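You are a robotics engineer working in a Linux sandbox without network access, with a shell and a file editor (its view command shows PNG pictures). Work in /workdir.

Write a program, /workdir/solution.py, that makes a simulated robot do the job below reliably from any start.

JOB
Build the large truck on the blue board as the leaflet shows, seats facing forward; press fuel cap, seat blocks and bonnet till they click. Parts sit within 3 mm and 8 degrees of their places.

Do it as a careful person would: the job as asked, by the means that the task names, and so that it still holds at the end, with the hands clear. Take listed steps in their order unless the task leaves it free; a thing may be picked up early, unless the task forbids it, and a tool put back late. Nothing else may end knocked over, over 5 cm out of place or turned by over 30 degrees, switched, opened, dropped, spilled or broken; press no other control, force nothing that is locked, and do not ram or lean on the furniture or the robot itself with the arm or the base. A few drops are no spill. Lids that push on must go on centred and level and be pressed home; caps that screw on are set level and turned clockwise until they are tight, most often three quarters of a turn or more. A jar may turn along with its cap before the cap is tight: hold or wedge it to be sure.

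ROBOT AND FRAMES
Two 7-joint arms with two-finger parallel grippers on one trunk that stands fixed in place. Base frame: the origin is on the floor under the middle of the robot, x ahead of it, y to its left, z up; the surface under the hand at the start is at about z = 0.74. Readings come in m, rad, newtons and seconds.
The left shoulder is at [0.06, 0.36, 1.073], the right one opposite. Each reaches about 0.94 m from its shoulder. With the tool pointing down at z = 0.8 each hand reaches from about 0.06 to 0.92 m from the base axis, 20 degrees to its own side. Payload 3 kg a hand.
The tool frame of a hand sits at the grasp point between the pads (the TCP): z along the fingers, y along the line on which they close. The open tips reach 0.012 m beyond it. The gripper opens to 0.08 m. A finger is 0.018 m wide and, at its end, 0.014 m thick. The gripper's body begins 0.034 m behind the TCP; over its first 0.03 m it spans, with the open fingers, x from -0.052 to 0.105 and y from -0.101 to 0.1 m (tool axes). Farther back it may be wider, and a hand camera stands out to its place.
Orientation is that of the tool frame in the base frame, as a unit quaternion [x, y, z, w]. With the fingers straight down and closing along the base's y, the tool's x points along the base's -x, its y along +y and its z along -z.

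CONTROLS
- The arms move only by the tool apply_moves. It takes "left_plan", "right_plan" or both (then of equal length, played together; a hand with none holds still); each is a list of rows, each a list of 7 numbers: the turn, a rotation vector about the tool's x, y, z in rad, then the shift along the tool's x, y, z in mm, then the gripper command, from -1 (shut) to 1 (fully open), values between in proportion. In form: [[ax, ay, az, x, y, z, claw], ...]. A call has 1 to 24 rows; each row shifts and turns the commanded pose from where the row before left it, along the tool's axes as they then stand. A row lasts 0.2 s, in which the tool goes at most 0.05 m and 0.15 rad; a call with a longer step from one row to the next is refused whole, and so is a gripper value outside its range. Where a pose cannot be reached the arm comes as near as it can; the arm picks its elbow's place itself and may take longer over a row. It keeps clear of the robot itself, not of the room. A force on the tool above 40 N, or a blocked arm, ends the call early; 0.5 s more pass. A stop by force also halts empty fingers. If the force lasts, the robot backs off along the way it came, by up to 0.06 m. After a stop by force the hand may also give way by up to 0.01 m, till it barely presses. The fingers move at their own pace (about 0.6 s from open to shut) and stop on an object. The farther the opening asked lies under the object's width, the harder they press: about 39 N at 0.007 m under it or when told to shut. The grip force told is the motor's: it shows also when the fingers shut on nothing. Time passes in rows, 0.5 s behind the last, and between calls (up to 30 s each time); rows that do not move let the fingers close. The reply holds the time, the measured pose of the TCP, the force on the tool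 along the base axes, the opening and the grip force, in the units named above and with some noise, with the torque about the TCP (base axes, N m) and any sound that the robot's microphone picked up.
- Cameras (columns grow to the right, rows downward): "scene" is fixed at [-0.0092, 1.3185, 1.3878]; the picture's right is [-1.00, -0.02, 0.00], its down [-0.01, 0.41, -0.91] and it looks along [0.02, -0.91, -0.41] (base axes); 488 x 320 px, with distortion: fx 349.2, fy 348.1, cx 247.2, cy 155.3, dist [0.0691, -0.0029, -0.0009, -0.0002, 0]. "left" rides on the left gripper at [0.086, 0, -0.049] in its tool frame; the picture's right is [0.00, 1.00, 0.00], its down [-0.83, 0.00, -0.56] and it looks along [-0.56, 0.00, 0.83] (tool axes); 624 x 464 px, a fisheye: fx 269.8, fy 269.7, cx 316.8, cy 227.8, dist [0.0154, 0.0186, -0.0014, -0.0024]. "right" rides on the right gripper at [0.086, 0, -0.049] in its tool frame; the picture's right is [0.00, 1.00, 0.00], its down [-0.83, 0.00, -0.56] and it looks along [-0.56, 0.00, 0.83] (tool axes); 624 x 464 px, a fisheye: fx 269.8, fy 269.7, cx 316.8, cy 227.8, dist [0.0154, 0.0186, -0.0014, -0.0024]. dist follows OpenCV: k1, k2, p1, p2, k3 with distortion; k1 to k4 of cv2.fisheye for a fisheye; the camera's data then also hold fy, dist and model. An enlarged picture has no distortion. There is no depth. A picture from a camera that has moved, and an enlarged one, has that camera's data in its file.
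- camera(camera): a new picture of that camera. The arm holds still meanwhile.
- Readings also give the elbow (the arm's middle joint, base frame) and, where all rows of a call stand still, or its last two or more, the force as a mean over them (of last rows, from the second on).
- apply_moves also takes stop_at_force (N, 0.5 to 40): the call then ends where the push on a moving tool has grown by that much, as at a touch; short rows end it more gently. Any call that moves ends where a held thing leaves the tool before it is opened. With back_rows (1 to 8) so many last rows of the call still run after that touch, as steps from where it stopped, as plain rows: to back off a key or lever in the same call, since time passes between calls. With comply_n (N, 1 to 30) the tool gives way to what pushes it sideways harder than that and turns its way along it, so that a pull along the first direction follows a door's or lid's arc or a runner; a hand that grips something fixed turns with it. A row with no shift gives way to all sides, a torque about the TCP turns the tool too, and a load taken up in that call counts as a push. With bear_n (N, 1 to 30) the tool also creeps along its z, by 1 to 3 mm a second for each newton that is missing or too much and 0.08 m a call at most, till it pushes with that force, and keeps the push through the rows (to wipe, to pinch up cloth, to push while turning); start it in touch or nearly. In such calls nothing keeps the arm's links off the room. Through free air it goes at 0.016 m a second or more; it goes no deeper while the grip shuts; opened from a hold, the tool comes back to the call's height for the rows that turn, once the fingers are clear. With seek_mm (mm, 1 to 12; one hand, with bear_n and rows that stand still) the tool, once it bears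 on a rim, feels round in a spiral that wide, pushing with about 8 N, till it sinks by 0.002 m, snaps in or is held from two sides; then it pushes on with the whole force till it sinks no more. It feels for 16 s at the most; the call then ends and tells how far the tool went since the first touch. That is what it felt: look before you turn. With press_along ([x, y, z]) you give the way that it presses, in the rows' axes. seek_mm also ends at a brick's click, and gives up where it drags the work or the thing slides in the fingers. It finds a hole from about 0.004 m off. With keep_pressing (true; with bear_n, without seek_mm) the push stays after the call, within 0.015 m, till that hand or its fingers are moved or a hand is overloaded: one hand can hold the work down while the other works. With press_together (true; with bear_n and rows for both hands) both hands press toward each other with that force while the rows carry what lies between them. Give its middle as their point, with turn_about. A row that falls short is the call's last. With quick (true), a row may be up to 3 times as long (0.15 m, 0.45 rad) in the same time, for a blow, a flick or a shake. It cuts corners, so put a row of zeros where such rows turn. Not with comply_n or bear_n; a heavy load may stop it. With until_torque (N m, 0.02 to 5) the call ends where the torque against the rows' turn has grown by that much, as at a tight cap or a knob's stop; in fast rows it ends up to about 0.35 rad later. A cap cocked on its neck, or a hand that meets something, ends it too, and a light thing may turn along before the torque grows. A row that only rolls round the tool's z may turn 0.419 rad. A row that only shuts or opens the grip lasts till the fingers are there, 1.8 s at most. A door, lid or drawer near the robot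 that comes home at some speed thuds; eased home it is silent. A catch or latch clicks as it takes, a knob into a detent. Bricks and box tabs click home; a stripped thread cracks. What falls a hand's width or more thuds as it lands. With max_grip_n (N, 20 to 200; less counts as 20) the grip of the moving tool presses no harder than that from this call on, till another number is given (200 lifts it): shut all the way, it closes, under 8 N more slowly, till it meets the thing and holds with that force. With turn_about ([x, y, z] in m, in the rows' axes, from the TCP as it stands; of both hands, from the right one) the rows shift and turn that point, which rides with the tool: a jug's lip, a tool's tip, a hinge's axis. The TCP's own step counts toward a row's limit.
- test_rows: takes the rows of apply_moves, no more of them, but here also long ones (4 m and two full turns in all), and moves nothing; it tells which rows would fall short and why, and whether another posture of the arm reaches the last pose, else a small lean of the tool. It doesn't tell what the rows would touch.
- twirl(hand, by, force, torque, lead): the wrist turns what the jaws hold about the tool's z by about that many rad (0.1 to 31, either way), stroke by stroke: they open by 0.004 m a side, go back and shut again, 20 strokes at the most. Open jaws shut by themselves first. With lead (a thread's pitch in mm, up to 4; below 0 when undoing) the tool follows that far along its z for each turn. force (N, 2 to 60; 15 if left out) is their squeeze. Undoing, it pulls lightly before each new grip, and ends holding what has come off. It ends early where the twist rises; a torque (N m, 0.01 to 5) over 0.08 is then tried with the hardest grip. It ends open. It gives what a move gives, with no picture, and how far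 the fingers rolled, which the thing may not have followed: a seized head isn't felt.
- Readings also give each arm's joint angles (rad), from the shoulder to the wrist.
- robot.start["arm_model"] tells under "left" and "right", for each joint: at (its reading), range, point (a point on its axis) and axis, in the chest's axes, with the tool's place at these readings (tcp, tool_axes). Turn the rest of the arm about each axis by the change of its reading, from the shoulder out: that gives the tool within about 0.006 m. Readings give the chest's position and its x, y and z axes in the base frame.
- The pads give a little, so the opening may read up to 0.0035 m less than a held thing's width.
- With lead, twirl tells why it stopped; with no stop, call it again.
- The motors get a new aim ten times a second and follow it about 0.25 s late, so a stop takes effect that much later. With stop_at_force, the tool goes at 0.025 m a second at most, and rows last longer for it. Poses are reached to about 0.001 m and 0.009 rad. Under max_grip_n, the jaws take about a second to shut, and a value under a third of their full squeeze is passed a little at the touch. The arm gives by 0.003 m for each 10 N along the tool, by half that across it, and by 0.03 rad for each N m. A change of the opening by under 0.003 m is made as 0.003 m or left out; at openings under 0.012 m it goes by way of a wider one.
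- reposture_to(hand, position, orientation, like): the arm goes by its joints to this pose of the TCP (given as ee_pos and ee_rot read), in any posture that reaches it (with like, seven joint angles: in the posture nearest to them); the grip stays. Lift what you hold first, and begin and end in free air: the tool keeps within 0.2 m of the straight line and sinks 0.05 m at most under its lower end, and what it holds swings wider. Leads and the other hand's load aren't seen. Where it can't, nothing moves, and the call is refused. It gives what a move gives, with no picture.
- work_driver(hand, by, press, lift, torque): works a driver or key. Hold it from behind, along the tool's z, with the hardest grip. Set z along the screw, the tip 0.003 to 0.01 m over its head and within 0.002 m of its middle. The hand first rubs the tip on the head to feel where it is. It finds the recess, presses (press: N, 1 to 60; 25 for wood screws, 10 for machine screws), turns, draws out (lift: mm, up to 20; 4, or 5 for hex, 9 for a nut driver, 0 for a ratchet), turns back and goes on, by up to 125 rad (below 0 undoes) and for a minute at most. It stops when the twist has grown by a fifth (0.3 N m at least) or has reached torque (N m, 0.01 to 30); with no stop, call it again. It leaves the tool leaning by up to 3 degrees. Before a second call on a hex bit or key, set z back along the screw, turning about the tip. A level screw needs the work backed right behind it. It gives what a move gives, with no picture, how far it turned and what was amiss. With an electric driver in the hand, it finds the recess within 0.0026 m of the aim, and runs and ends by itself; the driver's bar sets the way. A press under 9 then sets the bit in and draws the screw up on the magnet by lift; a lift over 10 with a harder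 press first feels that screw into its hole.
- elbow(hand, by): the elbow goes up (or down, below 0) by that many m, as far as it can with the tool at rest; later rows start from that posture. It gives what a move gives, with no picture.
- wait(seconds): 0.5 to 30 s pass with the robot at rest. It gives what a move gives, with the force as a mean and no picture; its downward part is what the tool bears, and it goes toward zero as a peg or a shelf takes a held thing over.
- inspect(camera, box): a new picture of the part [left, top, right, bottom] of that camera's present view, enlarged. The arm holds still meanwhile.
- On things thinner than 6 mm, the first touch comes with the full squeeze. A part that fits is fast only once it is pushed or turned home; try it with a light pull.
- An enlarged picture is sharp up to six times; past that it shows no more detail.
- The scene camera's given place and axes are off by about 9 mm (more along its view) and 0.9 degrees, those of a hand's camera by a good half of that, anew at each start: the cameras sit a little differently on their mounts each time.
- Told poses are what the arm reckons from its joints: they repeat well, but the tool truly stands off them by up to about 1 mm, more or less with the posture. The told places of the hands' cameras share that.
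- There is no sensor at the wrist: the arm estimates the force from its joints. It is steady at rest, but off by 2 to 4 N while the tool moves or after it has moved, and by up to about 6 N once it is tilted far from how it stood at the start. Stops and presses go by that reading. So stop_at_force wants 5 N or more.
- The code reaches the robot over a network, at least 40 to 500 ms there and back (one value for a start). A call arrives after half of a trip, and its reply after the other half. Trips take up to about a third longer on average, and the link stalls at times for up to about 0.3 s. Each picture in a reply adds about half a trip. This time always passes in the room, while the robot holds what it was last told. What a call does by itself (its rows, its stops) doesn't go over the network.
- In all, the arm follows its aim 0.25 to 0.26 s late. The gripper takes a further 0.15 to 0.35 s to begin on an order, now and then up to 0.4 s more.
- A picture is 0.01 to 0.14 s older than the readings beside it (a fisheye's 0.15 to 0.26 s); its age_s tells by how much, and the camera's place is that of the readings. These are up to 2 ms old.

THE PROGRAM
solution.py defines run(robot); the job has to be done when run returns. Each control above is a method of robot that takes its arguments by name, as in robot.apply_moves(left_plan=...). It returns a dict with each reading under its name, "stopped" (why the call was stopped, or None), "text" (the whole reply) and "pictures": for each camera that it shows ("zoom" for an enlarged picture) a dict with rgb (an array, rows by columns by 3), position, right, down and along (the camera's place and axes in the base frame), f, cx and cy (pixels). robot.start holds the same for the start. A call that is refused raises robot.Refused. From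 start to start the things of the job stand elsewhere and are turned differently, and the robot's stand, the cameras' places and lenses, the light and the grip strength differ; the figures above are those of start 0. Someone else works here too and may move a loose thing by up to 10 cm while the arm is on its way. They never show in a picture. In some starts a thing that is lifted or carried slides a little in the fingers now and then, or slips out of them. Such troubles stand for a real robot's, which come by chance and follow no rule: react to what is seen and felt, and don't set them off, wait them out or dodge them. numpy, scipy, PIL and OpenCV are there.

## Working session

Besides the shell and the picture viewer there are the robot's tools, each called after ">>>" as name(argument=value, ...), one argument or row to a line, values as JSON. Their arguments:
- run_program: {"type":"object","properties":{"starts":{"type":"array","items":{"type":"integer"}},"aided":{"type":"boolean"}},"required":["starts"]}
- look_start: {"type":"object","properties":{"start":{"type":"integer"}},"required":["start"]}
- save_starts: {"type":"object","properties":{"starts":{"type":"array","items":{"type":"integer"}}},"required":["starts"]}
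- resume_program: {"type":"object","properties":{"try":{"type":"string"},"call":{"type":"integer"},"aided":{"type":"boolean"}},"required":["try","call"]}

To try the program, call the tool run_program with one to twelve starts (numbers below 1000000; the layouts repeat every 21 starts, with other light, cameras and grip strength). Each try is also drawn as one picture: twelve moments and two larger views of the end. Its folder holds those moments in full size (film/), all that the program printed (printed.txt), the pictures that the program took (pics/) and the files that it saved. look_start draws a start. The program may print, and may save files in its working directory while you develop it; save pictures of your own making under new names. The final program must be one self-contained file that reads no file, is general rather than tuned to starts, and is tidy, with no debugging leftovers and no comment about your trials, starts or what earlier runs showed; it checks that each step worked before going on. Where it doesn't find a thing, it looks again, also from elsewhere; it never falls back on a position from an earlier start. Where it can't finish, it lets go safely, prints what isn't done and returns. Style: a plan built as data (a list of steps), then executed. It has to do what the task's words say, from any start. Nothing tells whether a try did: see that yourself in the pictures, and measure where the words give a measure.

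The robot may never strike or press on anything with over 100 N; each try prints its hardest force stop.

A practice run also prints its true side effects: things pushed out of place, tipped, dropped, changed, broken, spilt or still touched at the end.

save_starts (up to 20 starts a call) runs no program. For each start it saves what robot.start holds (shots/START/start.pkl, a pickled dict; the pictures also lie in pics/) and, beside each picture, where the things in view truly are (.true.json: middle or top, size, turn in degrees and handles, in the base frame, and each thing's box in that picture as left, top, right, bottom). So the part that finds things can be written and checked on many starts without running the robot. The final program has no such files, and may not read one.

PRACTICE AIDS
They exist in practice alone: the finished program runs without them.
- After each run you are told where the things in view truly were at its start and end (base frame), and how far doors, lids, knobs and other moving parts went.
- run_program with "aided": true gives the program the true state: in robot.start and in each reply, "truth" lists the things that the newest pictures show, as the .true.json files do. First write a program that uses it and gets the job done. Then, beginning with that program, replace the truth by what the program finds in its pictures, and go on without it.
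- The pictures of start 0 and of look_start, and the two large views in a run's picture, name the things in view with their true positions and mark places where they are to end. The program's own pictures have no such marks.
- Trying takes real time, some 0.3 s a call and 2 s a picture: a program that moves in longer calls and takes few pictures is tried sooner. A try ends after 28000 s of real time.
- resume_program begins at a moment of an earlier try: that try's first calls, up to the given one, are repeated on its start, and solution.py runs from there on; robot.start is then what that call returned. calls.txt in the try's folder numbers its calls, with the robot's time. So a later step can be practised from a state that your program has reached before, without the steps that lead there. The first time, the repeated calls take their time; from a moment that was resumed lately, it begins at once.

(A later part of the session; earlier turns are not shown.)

>>> run_program(
  starts=[7,8,9,1],
)

```text
start 7: the program ran to its end; ended at 756 s after 257 calls; force stops 0; side effects: none; picture: runs/025_start7/film.png
truly, at the start (base frame, m): black dashboard middle [0.588, 0.142, 0.772], turned -172.0 degrees; green truck seat middle [0.364, -0.139, 0.76], turned -71.0 degrees; green truck seat middle [0.383, 0.262, 0.768], turned -106.0 degrees; green truck seat middle [0.273, -0.184, 0.765], turned 69.0 degrees; green truck seat middle [0.417, -0.279, 0.767], turned 15.0 degrees; grey engine block middle [0.608, -0.36, 0.752], turned 96.0 degrees; truck windscreen middle [0.355, 0.297, 0.773], turned -90.0 degrees; cab back panel middle [0.355, 0.209, 0.774], turned -90.0 degrees; cab door panel middle [0.55, 0.27, 0.781], turned -90.0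 degrees; cab door panel middle [0.55, 0.16, 0.781], turned -90.0 degrees; cab door panel middle [0.485, 0.27, 0.781], turned -90.0 degrees; cab door panel middle [0.485, 0.16, 0.781], turned -90.0 degrees; cab roof middle [0.346, -0.468, 0.756], turned -73.0 degrees; large spare tyre middle [0.557, -0.451, 0.755], turned 110.0 degrees; red fuel cap middle [0.251, -0.323, 0.747], turned -137.0 degrees; slotted seat block middle [0.381, -0.347, 0.754], turned -179.0 degrees
truly, at the end (base frame, m): black dashboard middle [0.588, 0.142, 0.772], turned -172.0 degrees; green truck seat middle [0.364, -0.139, 0.76], turned -71.0 degrees; green truck seat middle [0.383, 0.262, 0.768], turned -106.0 degrees; green truck seat middle [0.273, -0.184, 0.765], turned 69.0 degrees; green truck seat middle [0.405, -0.283, 0.76], turned -167.0 degrees; grey engine block middle [0.608, -0.36, 0.752], turned 96.0 degrees; truck windscreen middle [0.355, 0.297, 0.773], turned -90.0 degrees; cab back panel middle [0.355, 0.209, 0.774], turned -90.0 degrees; cab door panel middle [0.55, 0.27, 0.781], turned -90.0 degrees; cab door panel middle [0.55, 0.16, 0.781], turned -90.0 degrees; cab door panel middle [0.485, 0.27, 0.781], turned -90.0 degrees; cab door panel middle [0.485, 0.16, 0.781], turned -90.0 degrees; cab roof middle [0.346, -0.468, 0.756], turned -73.0 degrees; large spare tyre middle [0.557, -0.451, 0.755], turned 110.0 degrees; red fuel cap middle [0.413, 0.003, 0.818], turned -123.0 degrees; slotted seat block middle [0.436, -0.047, 0.786], turned -89.0 degrees
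drops at [10 11 13 19]
dashboard: there is no way to grasp the dashboard
dashboard: there is no way to grasp the dashboard
dashboard: there is no way to grasp the dashboard
dashboard: there is no way to grasp the dashboard
dashboard: there is no way to grasp the dashboard
dashboard: there is no way to grasp the dashboard
dashboard: there is no way to grasp the dashboard
dashboard: there is no way to grasp the dashboard
dashboard: there is no way to grasp the dashboard
dashboard: there is no way to grasp the dashboard
FAILED step 5
5 built, t 755 real 1047 cpu 264

start 8: the program ran to its end; ended at 1801 s after 720 calls; force stops 0; side effects: none; picture: runs/025_start8/film.png
truly, at the start (base frame, m): black dashboard middle [0.505, 0.297, 0.772], turned -90.0 degrees; green truck seat middle [0.622, 0.243, 0.76], turned -22.0 degrees; green truck seat middle [0.422, 0.245, 0.76], turned 165.0 degrees; green truck seat middle [0.72, 0.112, 0.76], turned 66.0 degrees; green truck seat middle [0.694, -0.172, 0.76], turned -118.0 degrees; grey engine block middle [0.743, -0.379, 0.752], turned -6.0 degrees; truck windscreen middle [0.505, 0.446, 0.774], turned -90.0 degrees; cab back panel middle [0.505, 0.359, 0.774], turned -90.0 degrees; cab door panel middle [0.7, 0.42, 0.781], turned -90.0 degrees; cab door panel middle [0.7, 0.31, 0.781], turned -90.0 degrees; cab door panel middle [0.635, 0.42, 0.781], turned -90.0 degrees; cab door panel middle [0.635, 0.31, 0.781], turned -90.0 degrees; cab roof middle [0.469, -0.345, 0.755], turned 175.0 degrees; large spare tyre middle [0.625, -0.293, 0.755], turned -90.0 degrees; red fuel cap middle [0.436, 0.149, 0.752], turned 134.0 degrees; slotted seat block middle [0.638, -0.123, 0.754], turned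 100.0 degrees
truly, at the end (base frame, m): black dashboard middle [0.615, 0.021, 0.804], turned -90.0 degrees; green truck seat middle [0.586, 0.103, 0.813], turned -90.0 degrees; green truck seat middle [0.642, 0.103, 0.813], turned -90.0 degrees; green truck seat middle [0.586, 0.054, 0.813], turned -89.0 degrees; green truck seat middle [0.642, 0.055, 0.813], turned -90.0 degrees; grey engine block middle [0.615, -0.041, 0.8], turned -90.0 degrees; truck windscreen middle [0.539, 0.318, 0.752], turned 89.0 degrees; cab back panel middle [0.614, 0.126, 0.822], turned -90.0 degrees; cab door panel middle [0.7, 0.42, 0.781], turned -90.0 degrees; cab door panel middle [0.7, 0.31, 0.781], turned -90.0 degrees; cab door panel middle [0.635, 0.42, 0.781], turned -90.0 degrees; cab door panel middle [0.635, 0.31, 0.781], turned -90.0 degrees; cab roof middle [0.469, -0.345, 0.755], turned 175.0 degrees; large spare tyre middle [0.625, -0.293, 0.755], turned -90.0 degrees; red fuel cap middle [0.562, 0.152, 0.818], turned -157.0 degrees; slotted seat block middle [0.586, 0.054, 0.786], turned 91.0 degrees
drops at [13 15 17]
windscreen: the left hand was stopped: the held thing left the tool
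windscreen: no windscreen is to be seen
windscreen: no windscreen is to be seen
windscreen: no windscreen is to be seen
windscreen: no windscreen is to be seen
windscreen: no windscreen is to be seen
windscreen: no windscreen is to be seen
windscreen: no windscreen is to be seen
windscreen: no windscreen is to be seen
windscreen: no windscreen is to be seen
FAILED step 13
13 built, t 1801 real 2137 cpu 510

start 9: the program ran to its end; ended at 3272 s after 1245 calls; force stops 0; side effects: lorry door is still touched; picture: runs/025_start9/film.png
truly, at the start (base frame, m): black dashboard middle [0.332, 0.264, 0.772], turned 100.0 degrees; green truck seat middle [0.467, 0.267, 0.765], turned 9.0 degrees; green truck seat middle [0.609, 0.203, 0.764], turned -75.0 degrees; green truck seat middle [0.482, -0.178, 0.76], turned -147.0 degrees; green truck seat middle [0.308, 0.041, 0.759], turned 180.0 degrees; grey engine block middle [0.532, -0.208, 0.754], turned -24.0 degrees; truck windscreen middle [0.405, 0.396, 0.774], turned -90.0 degrees; cab back panel middle [0.405, 0.309, 0.774], turned -90.0 degrees; cab door panel middle [0.6, 0.37, 0.781], turned -90.0 degrees; cab door panel middle [0.6, 0.26, 0.781], turned -90.0 degrees; cab door panel middle [0.535, 0.37, 0.781], turned -90.0 degrees; cab door panel middle [0.535, 0.26, 0.781], turned -90.0 degrees; cab roof middle [0.402, -0.323, 0.756], turned -90.0 degrees; large spare tyre middle [0.516, -0.363, 0.755], turned 178.0 degrees; red fuel cap middle [0.4, 0.057, 0.752], turned 38.0 degrees; slotted seat block middle [0.578, -0.312, 0.754], turned -119.0 degrees
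truly, at the end (base frame, m): black dashboard middle [0.514, -0.029, 0.804], turned -90.0 degrees; green truck seat middle [0.486, 0.005, 0.813], turned -90.0 degrees; green truck seat middle [0.542, 0.053, 0.813], turned -90.0 degrees; green truck seat middle [0.486, 0.053, 0.813], turned -90.0 degrees; green truck seat middle [0.542, 0.005, 0.813], turned -90.0 degrees; grey engine block middle [0.515, -0.091, 0.8], turned 90.0 degrees; truck windscreen middle [0.514, -0.046, 0.822], turned -90.0 degrees; cab back panel middle [0.514, 0.077, 0.822], turned -90.0 degrees; cab door panel middle [0.457, 0.043, 0.813], turned -90.0 degrees; cab door panel middle [0.571, 0.043, 0.813], turned -90.0 degrees; cab door panel middle [0.578, 0.016, 0.897], turned -157.0 degrees; cab door panel middle [0.571, -0.013, 0.813], turned -90.0 degrees; cab roof middle [0.402, -0.323, 0.756], turned -90.0 degrees; large spare tyre middle [0.516, -0.363, 0.755], turned 178.0 degrees; red fuel cap middle [0.462, 0.103, 0.818], turned -78.0 degrees; slotted seat block middle [0.486, 0.053, 0.786], turned -90.0 degrees
drops at [ 0  4  8 13 14 19]
fuel cap: the left hand was stopped: the held thing left the tool
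seat block: the left hand was stopped: the held thing left the tool
seat: the seat slipped out of the fingers
seat: the right hand was stopped: the held thing left the tool
windscreen: the left hand was stopped: the held thing left the tool
door: the left hand was stopped: the held thing left the tool
door: the left hand was stopped: stopped in row 4 (left hand): the held thing left the tool; the commanded pose is now the measured one
door: the door was not where it had been
door: the door was not where it had been
door: the left hand did not get hold of the door
door: the door was not where it had been
door: the door was not where it had been
door: the left hand did not get hold of the door
door: the door slipped out of the fingers
door: the door was not where it had been
door: the door was not where it had been
door: the door was not where it had been
door: the right hand has no clear way
door: the right hand has no clear way
door: the right hand has no clear way
door: the right hand has no clear way
door: the right hand has no clear way
door: the right hand has no clear way
door: the right hand has no clear way
FAILED step 17
17 built, t 3272 real 3766 cpu 816

start 1: the program ran to its end; ended at 1992 s after 832 calls; force stops 0; side effects: lorry screen is still touched; picture: runs/025_start1/film.png
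truly, at the start (base frame, m): black dashboard middle [0.435, 0.29, 0.772], turned 149.0 degrees; green truck seat middle [0.239, 0.246, 0.755], turned 161.0 degrees; green truck seat middle [0.618, 0.166, 0.755], turned -174.0 degrees; green truck seat middle [0.234, 0.193, 0.755], turned 167.0 degrees; green truck seat middle [0.411, -0.135, 0.765], turned -12.0 degrees; grey engine block middle [0.588, -0.098, 0.754], turned -20.0 degrees; truck windscreen middle [0.355, 0.446, 0.774], turned -90.0 degrees; cab back panel middle [0.355, 0.359, 0.774], turned -90.0 degrees; cab door panel middle [0.55, 0.42, 0.781], turned -90.0 degrees; cab door panel middle [0.55, 0.31, 0.781], turned -90.0 degrees; cab door panel middle [0.485, 0.42, 0.781], turned -90.0 degrees; cab door panel middle [0.485, 0.31, 0.781], turned -90.0 degrees; cab roof middle [0.333, -0.298, 0.756], turned -22.0 degrees; large spare tyre middle [0.485, -0.332, 0.755], turned -173.0 degrees; red fuel cap middle [0.267, 0.028, 0.752], turned -163.0 degrees; slotted seat block middle [0.583, 0.082, 0.754], turned 88.0 degrees
truly, at the end (base frame, m): black dashboard middle [0.465, 0.021, 0.804], turned -90.0 degrees; green truck seat middle [0.494, 0.102, 0.813], turned -90.0 degrees; green truck seat middle [0.438, 0.103, 0.813], turned -90.0 degrees; green truck seat middle [0.493, 0.055, 0.813], turned -90.0 degrees; green truck seat middle [0.437, 0.054, 0.813], turned -90.0 degrees; grey engine block middle [0.465, -0.042, 0.8], turned 90.0 degrees; truck windscreen middle [0.435, -0.166, 0.895], turned -129.0 degrees; cab back panel middle [0.466, 0.125, 0.822], turned -90.0 degrees; cab door panel middle [0.55, 0.42, 0.781], turned -90.0 degrees; cab door panel middle [0.55, 0.31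, 0.781], turned -90.0 degrees; cab door panel middle [0.485, 0.42, 0.781], turned -90.0 degrees; cab door panel middle [0.485, 0.31, 0.781], turned -90.0 degrees; cab roof middle [0.333, -0.298, 0.756], turned -22.0 degrees; large spare tyre middle [0.485, -0.332, 0.755], turned -173.0 degrees; red fuel cap middle [0.414, 0.153, 0.818], turned 62.0 degrees; slotted seat block middle [0.493, 0.054, 0.786], turned 90.0 degrees
drops at [ 2  4  6  8 10 11 13 16]
seat block: the seat block was not where it had been
seat block: the left hand was stopped: the held thing left the tool
seat block: the left hand was stopped: the held thing left the tool
seat: the right hand was stopped: the held thing left the tool
seat: the right hand was stopped: the held thing left the tool
engine: the right hand was stopped: the held thing left the tool
bonnet: the left hand was stopped: the held thing left the tool
bonnet: the bonnet was not where it had been
windscreen: the left hand was stopped: the held thing left the tool
windscreen: the windscreen was not where it had been
windscreen: the left hand has no clear way
windscreen: the left hand has no clear way
windscreen: the left hand has no clear way
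windscreen: the left hand has no clear way
windscreen: the left hand has no clear way
windscreen: the left hand has no clear way
windscreen: the left hand has no clear way
windscreen: the left hand has no clear way
FAILED step 13
13 built, t 1992 real 2360 cpu 568
```

```bash
cd /workdir; wc -l src/*.py; ls runs | tail -20
```

```text
   264 src/a_geometry.py
   119 src/b_models.py
   271 src/c_vision.py
   266 src/d_arms.py
   313 src/e_scene.py
    99 src/f_setup.py
   236 src/g_search.py
   231 src/h_grasps.py
   369 src/i_skills.py
   137 src/j_plan.py
  2305 total
016_start0
017_start0
018_start0
019_start0
019_start1
020_start0
021_start0
022_start1
023_start0
023_start2
023_start3
023_start4
024_start3
024_start4
024_start5
024_start6
025_start1
025_start7
025_start8
025_start9
```

```bash
cd /workdir; cat src/j_plan.py src/i_skills.py
```

```text
# ---------------------------------------------------------------- the plan

@dataclass(eq=False)
class Step:
    """One part to be fitted, with its place in the truck's frame."""
    kind: str
    place: np.ndarray
    clicks: bool = False


PLAN = [
    Step("fuel cap", at(-88, -51, 66), clicks=True),
    *(Step("seat block", at(x, y, 32), clicks=True) for x, y in POCKETS),
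    Step("dashboard", at(51, 0, 32)),
    *(Step("seat", at(x, y, 50)) for x, y in POCKETS),
    Step("engine", at(106, 0, 46)),
    Step("bonnet", at(106.1, 0, 60.5), clicks=True),
    Step("back panel", at(-66.05, 0, 48)),
    Step("windscreen", at(66.05, 0, 48)),
    *(Step("door", at(x, y, 32)) for x, y in DOORWAYS),
    Step("roof", at(0, 0, 100.6)),
    Step("spare tyre", at(-107, 0, 54)),
]
MOST_ATTEMPTS = 10


def fetch(scene, step):
    """Picks up a part for a step and returns the move that will take it to its place."""
    for _ in range(4):
        targets = scene.truck @ step.place @ SYMMETRIES[step.kind]
        parts = [part for part in scene.parts if part.kind == step.kind and part.pose is not None and not part.built]
        if not parts:
            raise Trouble(f"no {step.kind} is to be seen")
        parts.sort(key=lambda part: (norm(part.centre - targets[0, :3, 3]) > 0.06, part.failures, -part.centre[2]))
        part = scene.current = next((part for part in parts[:-1] if best_move(scene, part, targets)), parts[-1])
        views = measure(scene, part)
        move = best_move(scene, part, targets)
        if move is not None and part.failures % 3 < 2:
            log("move", move.cost, [(g.arm.hand, round(g.width * 1e3), rep(g.grasp).round()) for g in move.grips])  #dev
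            pick_up(scene, move.grips[0], part, views)
            return move
        make_room(scene, part, views)
        part.failures += part.failures % 3 == 2
    raise Trouble(f"there is no way to bring the {step.kind} to its place")


def next_move(scene, step):
    """Goes on with a part that is still in a hand if that makes sense; else fetches one."""
    for arm in scene.arms:
        if arm.load:
            move = None
            if arm.load.kind == step.kind and (arm.load.failures < 2 or step.kind in STAND_POSES):
                move = onward_move(scene, arm, scene.truck @ step.place @ SYMMETRIES[step.kind])
            if move is not None:
                return move
            put_down(scene, arm)
    return fetch(scene, step)


def regain(scene):
    """After trouble: finds out what the hands still hold, frees them and looks for what is lost."""
    for arm in scene.arms:
        arm.ease_off()
        if arm.load and not arm.grips(arm.width):
            if arm.other.load is not arm.load:
                arm.load.lose(arm.pose[:3, 3])
            arm.load = arm.hold = None
    if not scene.free_arms():
        let_go(scene.arms[0])
    for arm in sorted(scene.arms, key=lambda arm: -arm.pose[2, 3]):
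        if arm.load:
            draw_up(arm, scene.way_up(arm))
        else:
            scene.rise_clear(arm)
    for part in scene.lost():
        if part.last_seen is not None and part.pose is None:
            point, part.last_seen = part.last_seen, None
            search_near(scene, point)


def turns_out_done(scene, step):
    """Whether a part is in the step's place already, although the last attempt seemed to fail."""
    for part in scene.parts:
        if part.kind == step.kind and part.pose is not None and is_in_place(scene, step, part.pose):
            if not part.built and not step.clicks:
                confirm(scene, part, step)
                part.built = True
            return part.built
    return False


def carry_out(scene, step):
    """Tries a step until it has worked; tells whether it has."""
    for arm in scene.arms:
        arm.misses.clear()
    for attempt in range(MOST_ATTEMPTS):
        try:
            if attempt:
                regain(scene)
            if attempt in (1, 4) and any(part.kind == step.kind for part in scene.lost()):
                survey(scene)
            if not turns_out_done(scene, step):
                deliver(scene, next_move(scene, step), step)
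            return True
        except Trouble as trouble:
            print(f"{step.kind}: {trouble}")
            log("Trouble", trouble, traceback.format_exc().splitlines()[-4:-1:2] if "refused" in str(trouble) else "")  #dev
            if scene.current is not None:
                scene.current.failures += 1
    return False


def withdraw(scene):
    """Lays down whatever is still held and takes both hands out of the way."""
    for action in (put_down, Scene.rise_clear, Scene.park):
        for arm in scene.arms:
            try:
                if arm.load or action is not put_down:
                    action(scene, arm)
            except Trouble as trouble:
                print(f"withdrawing: {trouble}")


def run(robot):
    scene, remaining = Scene(robot), list(PLAN)
    try:
        calibrate(scene)
        survey(scene)
    except Trouble as trouble:
        print(f"Nothing is built: {trouble}")
        return
    while remaining and carry_out(scene, remaining[0]):
        remaining.pop(0)
    withdraw(scene)
    print("Not done: " + ", ".join(step.kind for step in remaining) if remaining else "The truck is built.")


# ---------------------------------------------------------------- taking a part

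def stand_of(scene, part):
    """The upright pose of a part that is in its stand, else None."""
    stands = [scene.site @ pose for pose in STAND_POSES.get(part.kind, ())]
    return next((stand for stand in stands if apart(part.kind, stand, part.pose) < 9 * MM), None)


def refit(scene, part, views):
    """Brings a lying part's pose up to date; it counts as lost if the newest view does not show it.

    A part in its stand is taken to be upright: the fingers right it, and only then does it slide out.
    """
    stand = stand_of(scene, part)
    result = best_fit(scene, views[-1:], part, [part.pose] if stand is None else stand @ LEANS)
    log("refit", part.kind, result.score, result.pose is not None and difference(result.pose, part.pose) * 1e3)  #dev
    if result.score < FAIR_FIT:
        part.lose(part.centre)
        raise Trouble(f"the {part.kind} was not where it had been")
    if len(views) > 1 and stand is None:
        result = fit(views, part.shape, part.pose, scene.obstacles(part), 2.5 * MM, slack=(4 * MM, 0.2))
        log("  joint", result.score, difference(result.pose, part.pose) * 1e3, rep(inverse(scene.site) @ result.pose))  #dev
    part.pose = result.pose
    stand = stand_of(scene, part)
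    part.pose = result.pose if stand is None else stand


def tell_way_up(scene, part, views):
    """Tries a part on its other sides, which may look much alike, and keeps the pose that explains most."""
    shape, starts = part.shape, [part.pose]
    for turn in QUARTER_TURNS:
        pose = part.pose @ frame(shape.centre - turn @ shape.centre, turn)
        pose = shifted(pose, (moved(part.pose, shape.corners)[:, 2].min() - moved(pose, shape.corners)[:, 2].min()) * UP)
        if all(apart(part.kind, pose, other) > 3 * MM for other in starts):
            starts.append(pose)
    fits = [fit(views, shape, pose, scene.obstacles(part), 3 * MM, (3 * MM, 0.15)) for pose in starts]
    explained = np.array([(result.score - FAIR_FIT) * result.count for result in fits])
    if explained.max() > 1.1 * max(0, explained[0]) + 5:
        log("OTHER WAY UP", part.kind, explained, rep(inverse(scene.site) @ fits[explained.argmax()].pose))  #dev
        part.pose = fits[explained.argmax()].pose


def measure(scene, part):
    """Looks at a lying part, from two sides unless it is in its stand, and returns the views."""
    views = [close_look(scene, part)]
    refit(scene, part, views)
    if stand_of(scene, part) is None:
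        views.append(close_look(scene, part, unit(views[0].eye - part.centre)))
        tell_way_up(scene, part, views)
        refit(scene, part, views)
    return views


def close_on(grip, part, pose):
    """Goes in from the stand-off and shuts the fingers on a part at a pose."""
    arm, goal = grip.arm, pose @ grip.grasp
    arm.feel(goal, force=10, step=5 * MM, via=backed(goal, STANDOFF - 4 * MM))
    if arm.is_at(goal, 2.5 * MM):
        arm.shut_on(grip.width)
        slip = difference(inverse(goal) @ arm.pose, np.eye(4)) * [1, 0, 1, 0, 1, 0]
        log("closed", arm.opening * 1e3, grip.width * 1e3, slip * 1e3, arm.reading("grip_force"))  #dev
        if arm.grips(grip.width) and arm.opening < grip.width + grip.extra + 2.5 * MM:
            arm.load, arm.hold, arm.width, part.pose = part, inverse(grip.grasp @ nudge(slip, np.zeros(3))), grip.width, None
            return
        arm.open_to(grip.gape)
    arm.misses.append(goal)
    arm.glide(backed(arm.pose, STANDOFF))
    raise Trouble(f"the {arm.hand} hand did not get hold of the {part.kind}")


def let_go(arm, gap=RELEASE_GAP):
    """Opens the fingers a little and draws them back."""
    arm.open_to(max(NARROWEST, max(arm.width, arm.opening) + gap))
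    arm.load = arm.hold = None
    arm.feel(backed(arm.pose, 15 * MM), force=15, step=5 * MM)
    arm.glide(backed(arm.pose, STANDOFF - 15 * MM))


def draw_up(arm, height):
    """Lifts a held part by feel. If it sticks it is set back and let go, so that nothing is lifted with it."""
    part, start = arm.load, arm.pose
    stopped = height > MM and arm.feel(shifted(start, height * UP), force=min(18, 9 + 2 * part.failures), step=3 * MM)
    if not arm.grips(arm.width):
        raise Trouble(f"the {part.kind} slipped out of the fingers")
    if stopped:
        arm.feel(start, step=2 * MM)
        part.pose = arm.load_pose
        let_go(arm)
        raise Trouble(f"the {part.kind} stuck")


def pick_up(scene, grip, part, views):
    arm = grip.arm
    arm.open_to(grip.gape)
    scene.travel(arm, backed(part.pose @ grip.grasp, STANDOFF))
    refit(scene, part, [*views, scene.look(arm, part.centre, field_for(part))])
    close_on(grip, part, part.pose)
    draw_up(arm, scene.way_up(arm))


def put_down(scene, arm):
    """Lays what a hand holds on a free spot of the board."""
    part, place = arm.load, free_place(scene, arm)
    if place is None:
        raise Trouble(f"there is no free spot for the {part.kind}")
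    log("put down", part.kind, rep(inverse(scene.site) @ place))  #dev
    scene.travel(arm, shifted(place, 12 * MM * UP) @ inverse(arm.hold))
    arm.feel(shifted(place, -6 * MM * UP) @ inverse(arm.hold), step=2.5 * MM)
    part.pose = arm.load_pose
    let_go(arm, 2 * APPROACH_GAP)
    scene.rise_clear(arm)


def make_room(scene, part, views):
    """Moves a part that is hard to get at into the open, or else a neighbour that is in its way."""
    grip = any_grip(scene, part)
    if grip is None:
        neighbours = [other for other in scene.parts if other is not part and other.pose is not None and not other.built
                      and other.kind not in STAND_POSES and norm(other.centre - part.centre) < other.shape.radius + 0.12]
        neighbours.sort(key=lambda other: (any_grip(scene, part, other) is None, norm(other.centre - part.centre)))
        neighbour = next((other for other in neighbours if any_grip(scene, other)), None)
        if neighbour is None:
            raise Trouble(f"there is no way to grasp the {part.kind}")
        return make_room(scene, neighbour, measure(scene, neighbour))
    log("aside", part.kind, grip.arm.hand, grip.width * 1e3, grip.extra * 1e3, rep(grip.grasp).round())  #dev
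    pick_up(scene, grip, part, views)
    return put_down(scene, grip.arm)


# ---------------------------------------------------------------- a part in the hand

HOLD_SPREAD = np.array([1.0 * MM, 0.5 * MM, 1.0 * MM, 0.012, 0.03, 0.012])
SLIDES = [at(x, 0, z, pitch=pitch) for x, z in ((0, 0), (0, 4), (0, 8), (0, -4), (4, 0), (-4, 0), (5, 5), (-5, 5))
          for pitch in (0, -9, 9, -20, 20)]


def fit_load(scene, arm, views):
    """Learns from views how the part sits in the fingers, searching wider if it seems to have slid."""
    part, axes = arm.load, np.kron(np.eye(2), arm.pose[:3, :3])
    obstacles, slack = scene.obstacles(part), axes / HOLD_SPREAD ** 2 @ axes.T
    result = fit(views, part.shape, arm.load_pose, obstacles, 3 * MM, slack)
    log("load", part.kind, result.score, result.count, difference(inverse(arm.pose) @ result.pose, arm.hold) * 1e3)  #dev
    if result.score < 0.3 or apart(part.kind, result.pose, arm.load_pose) > 2.5 * MM:
        slid = max((fit(views, part.shape, arm.pose @ slide @ arm.hold, obstacles, 4 * MM, slack / 9) for slide in SLIDES),
                   key=lambda other: other.score)
        log("  slid?", slid.score, slid.count, difference(inverse(arm.pose) @ slid.pose, arm.hold) * 1e3)  #dev
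        result = slid if slid.score > 1.1 * result.score else result
    if result.score > 0.7 * FAIR_FIT:
        arm.hold = inverse(arm.pose) @ result.pose


def post_observer(scene, arm, unlike=None):
    """Puts the free hand's camera where it sees the held part from the side; tells whether that worked."""
    shape, pose, relief = arm.load.shape, arm.load_pose, scene.relief()
    points, centre = moved(pose, shape.points[::max(1, len(shape.points) // 60)]), moved(pose, shape.centre)

    def rate(eyes):
        shows, sight = relief.shows(points, eyes), unit(eyes - centre)
        for body, place in arm.bodies():
            near, far = moved(inverse(place), points), moved(inverse(place), eyes)
            shows &= ~np.array([body.hides(near, eye, 0.0) for eye in far])
        same = 0 if unlike is None else 6 * np.maximum(0, sight @ unlike - 0.6) / 0.4
        return 8 * (1 - shows.mean(1)) + 5 * (1 - np.abs(sight @ arm.pose[:3, 1])) + same

    try:
        scene.take_vantage([arm.other], centre, 0.27, rate)
    except Trouble:
        return False
    return True


def views_of(scene, arm, part, pose, observed):
    """Views of a part from a hand and from the observing hand, both true to the truck."""
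    centre = moved(pose, part.shape.centre)
    views = [scene.look(arm.other, centre, field_for(part) + 0.02)] if observed else []
    truck, own = scene.truck, scene.look(arm, centre, field_for(part))
    for view in views:
        view.pose = scene.truck @ inverse(truck) @ view.pose
        view.blockers = arm.other.blockers()
    return [*views, own]


def pass_over(scene, move):
    """Hands the part from the first grip to the second."""
    (giver, taker), part = move.grips, move.part
    taker.arm.open_to(taker.gape)
    scene.travel(giver.arm, move.meeting @ inverse(giver.arm.hold))
    scene.travel(taker.arm, backed(giver.arm.load_pose @ taker.grasp, 0.1), gaps=[10 * MM])
    taker.arm.glide(backed(giver.arm.load_pose @ taker.grasp, STANDOFF + 0.01))
    views = views_of(scene, taker.arm, part, giver.arm.load_pose, observed=True)
    fit_load(scene, giver.arm, views)
    result = fit(views[-1:], part.shape, giver.arm.load_pose, [], 2 * MM, slack=(MM, 0.004))
    log("pass", result.score, result.count, difference(result.pose, giver.arm.load_pose) * 1e3)  #dev
    held = Grip(giver.arm, inverse(giver.arm.hold), giver.width)
    if apart(part.kind, giver.arm.hold, inverse(giver.grasp)) > 2.5 * MM and not share_part(held, taker.grasp[None], np.array([taker.width])):
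        taker.arm.glide(backed(taker.arm.pose, 0.06))
        raise Trouble(f"the {part.kind} slid in the fingers")
    close_on(taker, part, result.pose)
    let_go(giver.arm)
    giver.arm.glide(backed(giver.arm.pose, 0.06))


# ---------------------------------------------------------------- fitting a part

MISFITS = np.array([at(), at(z=3), at(z=6), *(at(z=3, pitch=9 * side) for side in SIDES),
                    *(at(z=3, roll=9 * side) for side in SIDES)])


def clear_height(scene, arm, target, margin):
    """How high over its target a held part and the fingers are clear of everything, by a margin in millimetres."""
    heights, skin = np.arange(0, 0.1, MM), moved(arm.hold, arm.load.shape.skin)
    points = moved(shifted(target @ inverse(arm.hold), heights[:, None] * UP), np.vstack([scene.hand_points(arm), skin]))
    return heights[np.argmax(scene.relief().room(points) >= margin)]


class Insertion:
    """Brings a held part into its place, which is given in the truck's frame."""

    def __init__(self, scene, arm, place, clicks):
        self.scene, self.arm, self.part, self.place, self.clicks = scene, arm, arm.load, place, clicks
        self.first_hold, self.observed = arm.hold, False
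        self.clear, mouth = (clear_height(scene, arm, self.target, margin) for margin in (4, 1))
        self.entry = mouth + 3 * MM if mouth < self.clear - 15 * MM else self.clear

    @property
    def target(self):
        return self.scene.truck @ self.place

    @property
    def height(self):
        return self.arm.load_pose[2, 3] - self.target[2, 3]

    def tool(self, height):
        return shifted(self.target, height * UP) @ inverse(self.arm.hold)

    def sight(self):
        arm = self.arm
        fit_load(self.scene, arm, views_of(self.scene, arm, self.part, arm.load_pose, self.observed))
        log("line up", difference(arm.load_pose, self.target) * 1e3)  #dev
        if apart(self.part.kind, arm.hold, self.first_hold) > 4 * MM:
            if np.isinf(stance_costs(self.scene.relief(), self.tool(MM)[None], np.array([arm.width + RELEASE_GAP]))):
                raise Trouble(f"the {self.part.kind} slid in the fingers")

    def line_up(self, height):
        """Looks and corrects while coming down, so that the joints do not reverse before the part enters."""
        for _ in range(3):
            self.arm.feel(self.tool(height), via=self.tool(height + 6 * MM))
            self.sight()
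            if self.arm.is_at(self.tool(height), 1.6 * MM):
                return
            self.arm.glide(self.tool(max(self.height, height + 10 * MM)), settle=0)

    def is_in(self):
        log("height", difference(self.arm.load_pose, self.target) * 1e3, self.arm.reading("force"))  #dev
        return self.height < 3.5 * MM or self.arm.has_clicked() if self.clicks else self.height < 2.5 * MM

    def lower(self, may_seek):
        """Comes down until the part touches; tells whether it has gone in."""
        arm = self.arm
        arm.feel(self.tool(-5 * MM), force=6, step=1.5 * MM, via=self.tool(self.entry - 1.5 * MM))
        if not self.is_in():
            arm.feel(shifted(arm.pose, -(self.height + 5 * MM) * UP), force=11, step=MM)
        if may_seek and not self.is_in():
            arm.seek(9)
            arm.ease_off()
        return self.is_in()

    def run(self):
        """Puts the part in, and presses it if it has to click; tells whether it has clicked."""
        scene, arm = self.scene, self.arm
        scene.travel(arm, self.tool(self.clear + 10 * MM))
        arm.sounds.clear()
        for attempt in range(4):
            if attempt != 1:
                unlike = unit(arm.other.pose[:3, 3] - arm.pose[:3, 3]) if attempt else None
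                self.observed = post_observer(scene, arm, unlike)
            self.sight()
            for height in sorted({self.clear, self.entry}, reverse=True):
                self.line_up(height)
            if self.lower(may_seek=attempt > 0):
                return self.clicks and press(arm)
            draw_up(arm, self.clear + 10 * MM - self.height)
        raise Trouble(f"the {self.part.kind} did not go in")


def press(arm):
    """Presses down slowly, harder each time, until something clicks or slides; tells whether it clicked."""
    start = arm.pose[2, 3]
    for force in (18, 27):
        if not arm.has_clicked() and arm.pose[2, 3] > start - 5 * MM:
            arm.feel(shifted(arm.pose, -(7 * MM + 1.4 * GIVE * force) * UP), force, step=0.8 * MM)
            arm.ease_off()
    return arm.has_clicked()


def press_on_top(scene, part):
    """Presses a part home with the shut fingertips; tells whether it clicked."""
    top = moved(part.pose, np.r_[0, 0, part.shape.high[2]]) + TIP * UP
    rotations = np.array([pointing(yaw, pitch) for yaw in range(0, 360, 30) for pitch in (0, -15, 15)])
    poses, relief = frame(top, rotations), scene.relief(part)
    stance = stance_costs(relief, poses, np.zeros(len(poses)))
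    costs = np.array([stance + reach_costs(scene, relief, arm, poses) for arm in scene.arms])
    if np.isinf(costs.min()):
        return False
    arm, pose = scene.arms[costs.argmin() // len(poses)], poses[costs.argmin() % len(poses)]
    arm.open_to(0)
    scene.travel(arm, shifted(pose, 10 * MM * UP))
    arm.sounds.clear()
    arm.feel(shifted(pose, -8 * MM * UP), step=2 * MM)
    clicked = press(arm)
    scene.rise_clear(arm)
    return clicked


def place_like(scene, step, pose):
    """Of the equally good ways to fill a step's place, the one that is turned most like a pose."""
    places = step.place @ SYMMETRIES[step.kind]
    return places[norm(difference(scene.truck @ places, pose)[:, 3:]).argmin()]


def is_in_place(scene, step, pose):
    """Whether a pose is that of a step's place, or just short of its click."""
    targets, centre = scene.truck @ step.place @ SYMMETRIES[step.kind], SHAPES[step.kind].centre
    offset, turn = moved(pose, centre) - moved(targets[0], centre), norm(difference(targets, pose)[:, 3:]).min()
    if step.kind in ("fuel cap", "spare tyre"):
        turn = np.arccos(min(1.0, np.abs(targets[:, :3, 2] @ pose[:3, 2]).max()))
    return norm(offset * [1, 1, 0.55 if step.clicks else 1]) < 2.5 * MM and turn < np.radians(6)


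def confirm(scene, part, step, views=None):
    """Makes sure by sight that a part sits in its place. In doubt it looks again from two good sides."""
    for views in [views] * bool(views) + [None]:
        if views is None:
            views = [close_look(scene, part)]
            views.append(close_look(scene, part, unit(views[0].eye - part.centre)))
        target = scene.truck @ place_like(scene, step, part.pose)
        right = best_fit(scene, views, part, [target], 1.5 * MM, (MM, 0.02))
        other = best_fit(scene, views, part, [part.pose, *(target @ MISFITS)], 3 * MM)
        result = other if other.score > 1.15 * right.score else right
        log("CHECK", part.kind, right.score, other.score, result.count, result.pose is not None and difference(result.pose, target) * 1e3)  #dev
        if result.score > 0.75 * FAIR_FIT and is_in_place(scene, step, result.pose):
            part.pose = result.pose
            return
    if result.score < 0.75 * FAIR_FIT:
        part.lose(part.centre)
        raise Trouble(f"the {part.kind} did not stay in its place")
    part.pose = result.pose
    raise Trouble(f"the {part.kind} sits badly")


def deliver(scene, move, step):
    """Fits a part that has been picked up, lets go of it and makes sure that it has clicked or sits right."""
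    part, arm = move.part, move.grips[-1].arm
    if move.meeting is not None:
        pass_over(scene, move)
    insertion = Insertion(scene, arm, place_like(scene, step, move.target), step.clicks)
    clicked = insertion.run()
    part.pose = insertion.target if clicked else arm.load_pose
    part.built = clicked
    let_go(arm)
    views = None if clicked else views_of(scene, arm, part, part.pose, insertion.observed)
    scene.rise_clear(arm)
    if not clicked:
        confirm(scene, part, step, views)
        if step.clicks and not press_on_top(scene, part):
            raise Trouble(f"the {part.kind} did not click")
    part.pose, part.built = insertion.target, True
```

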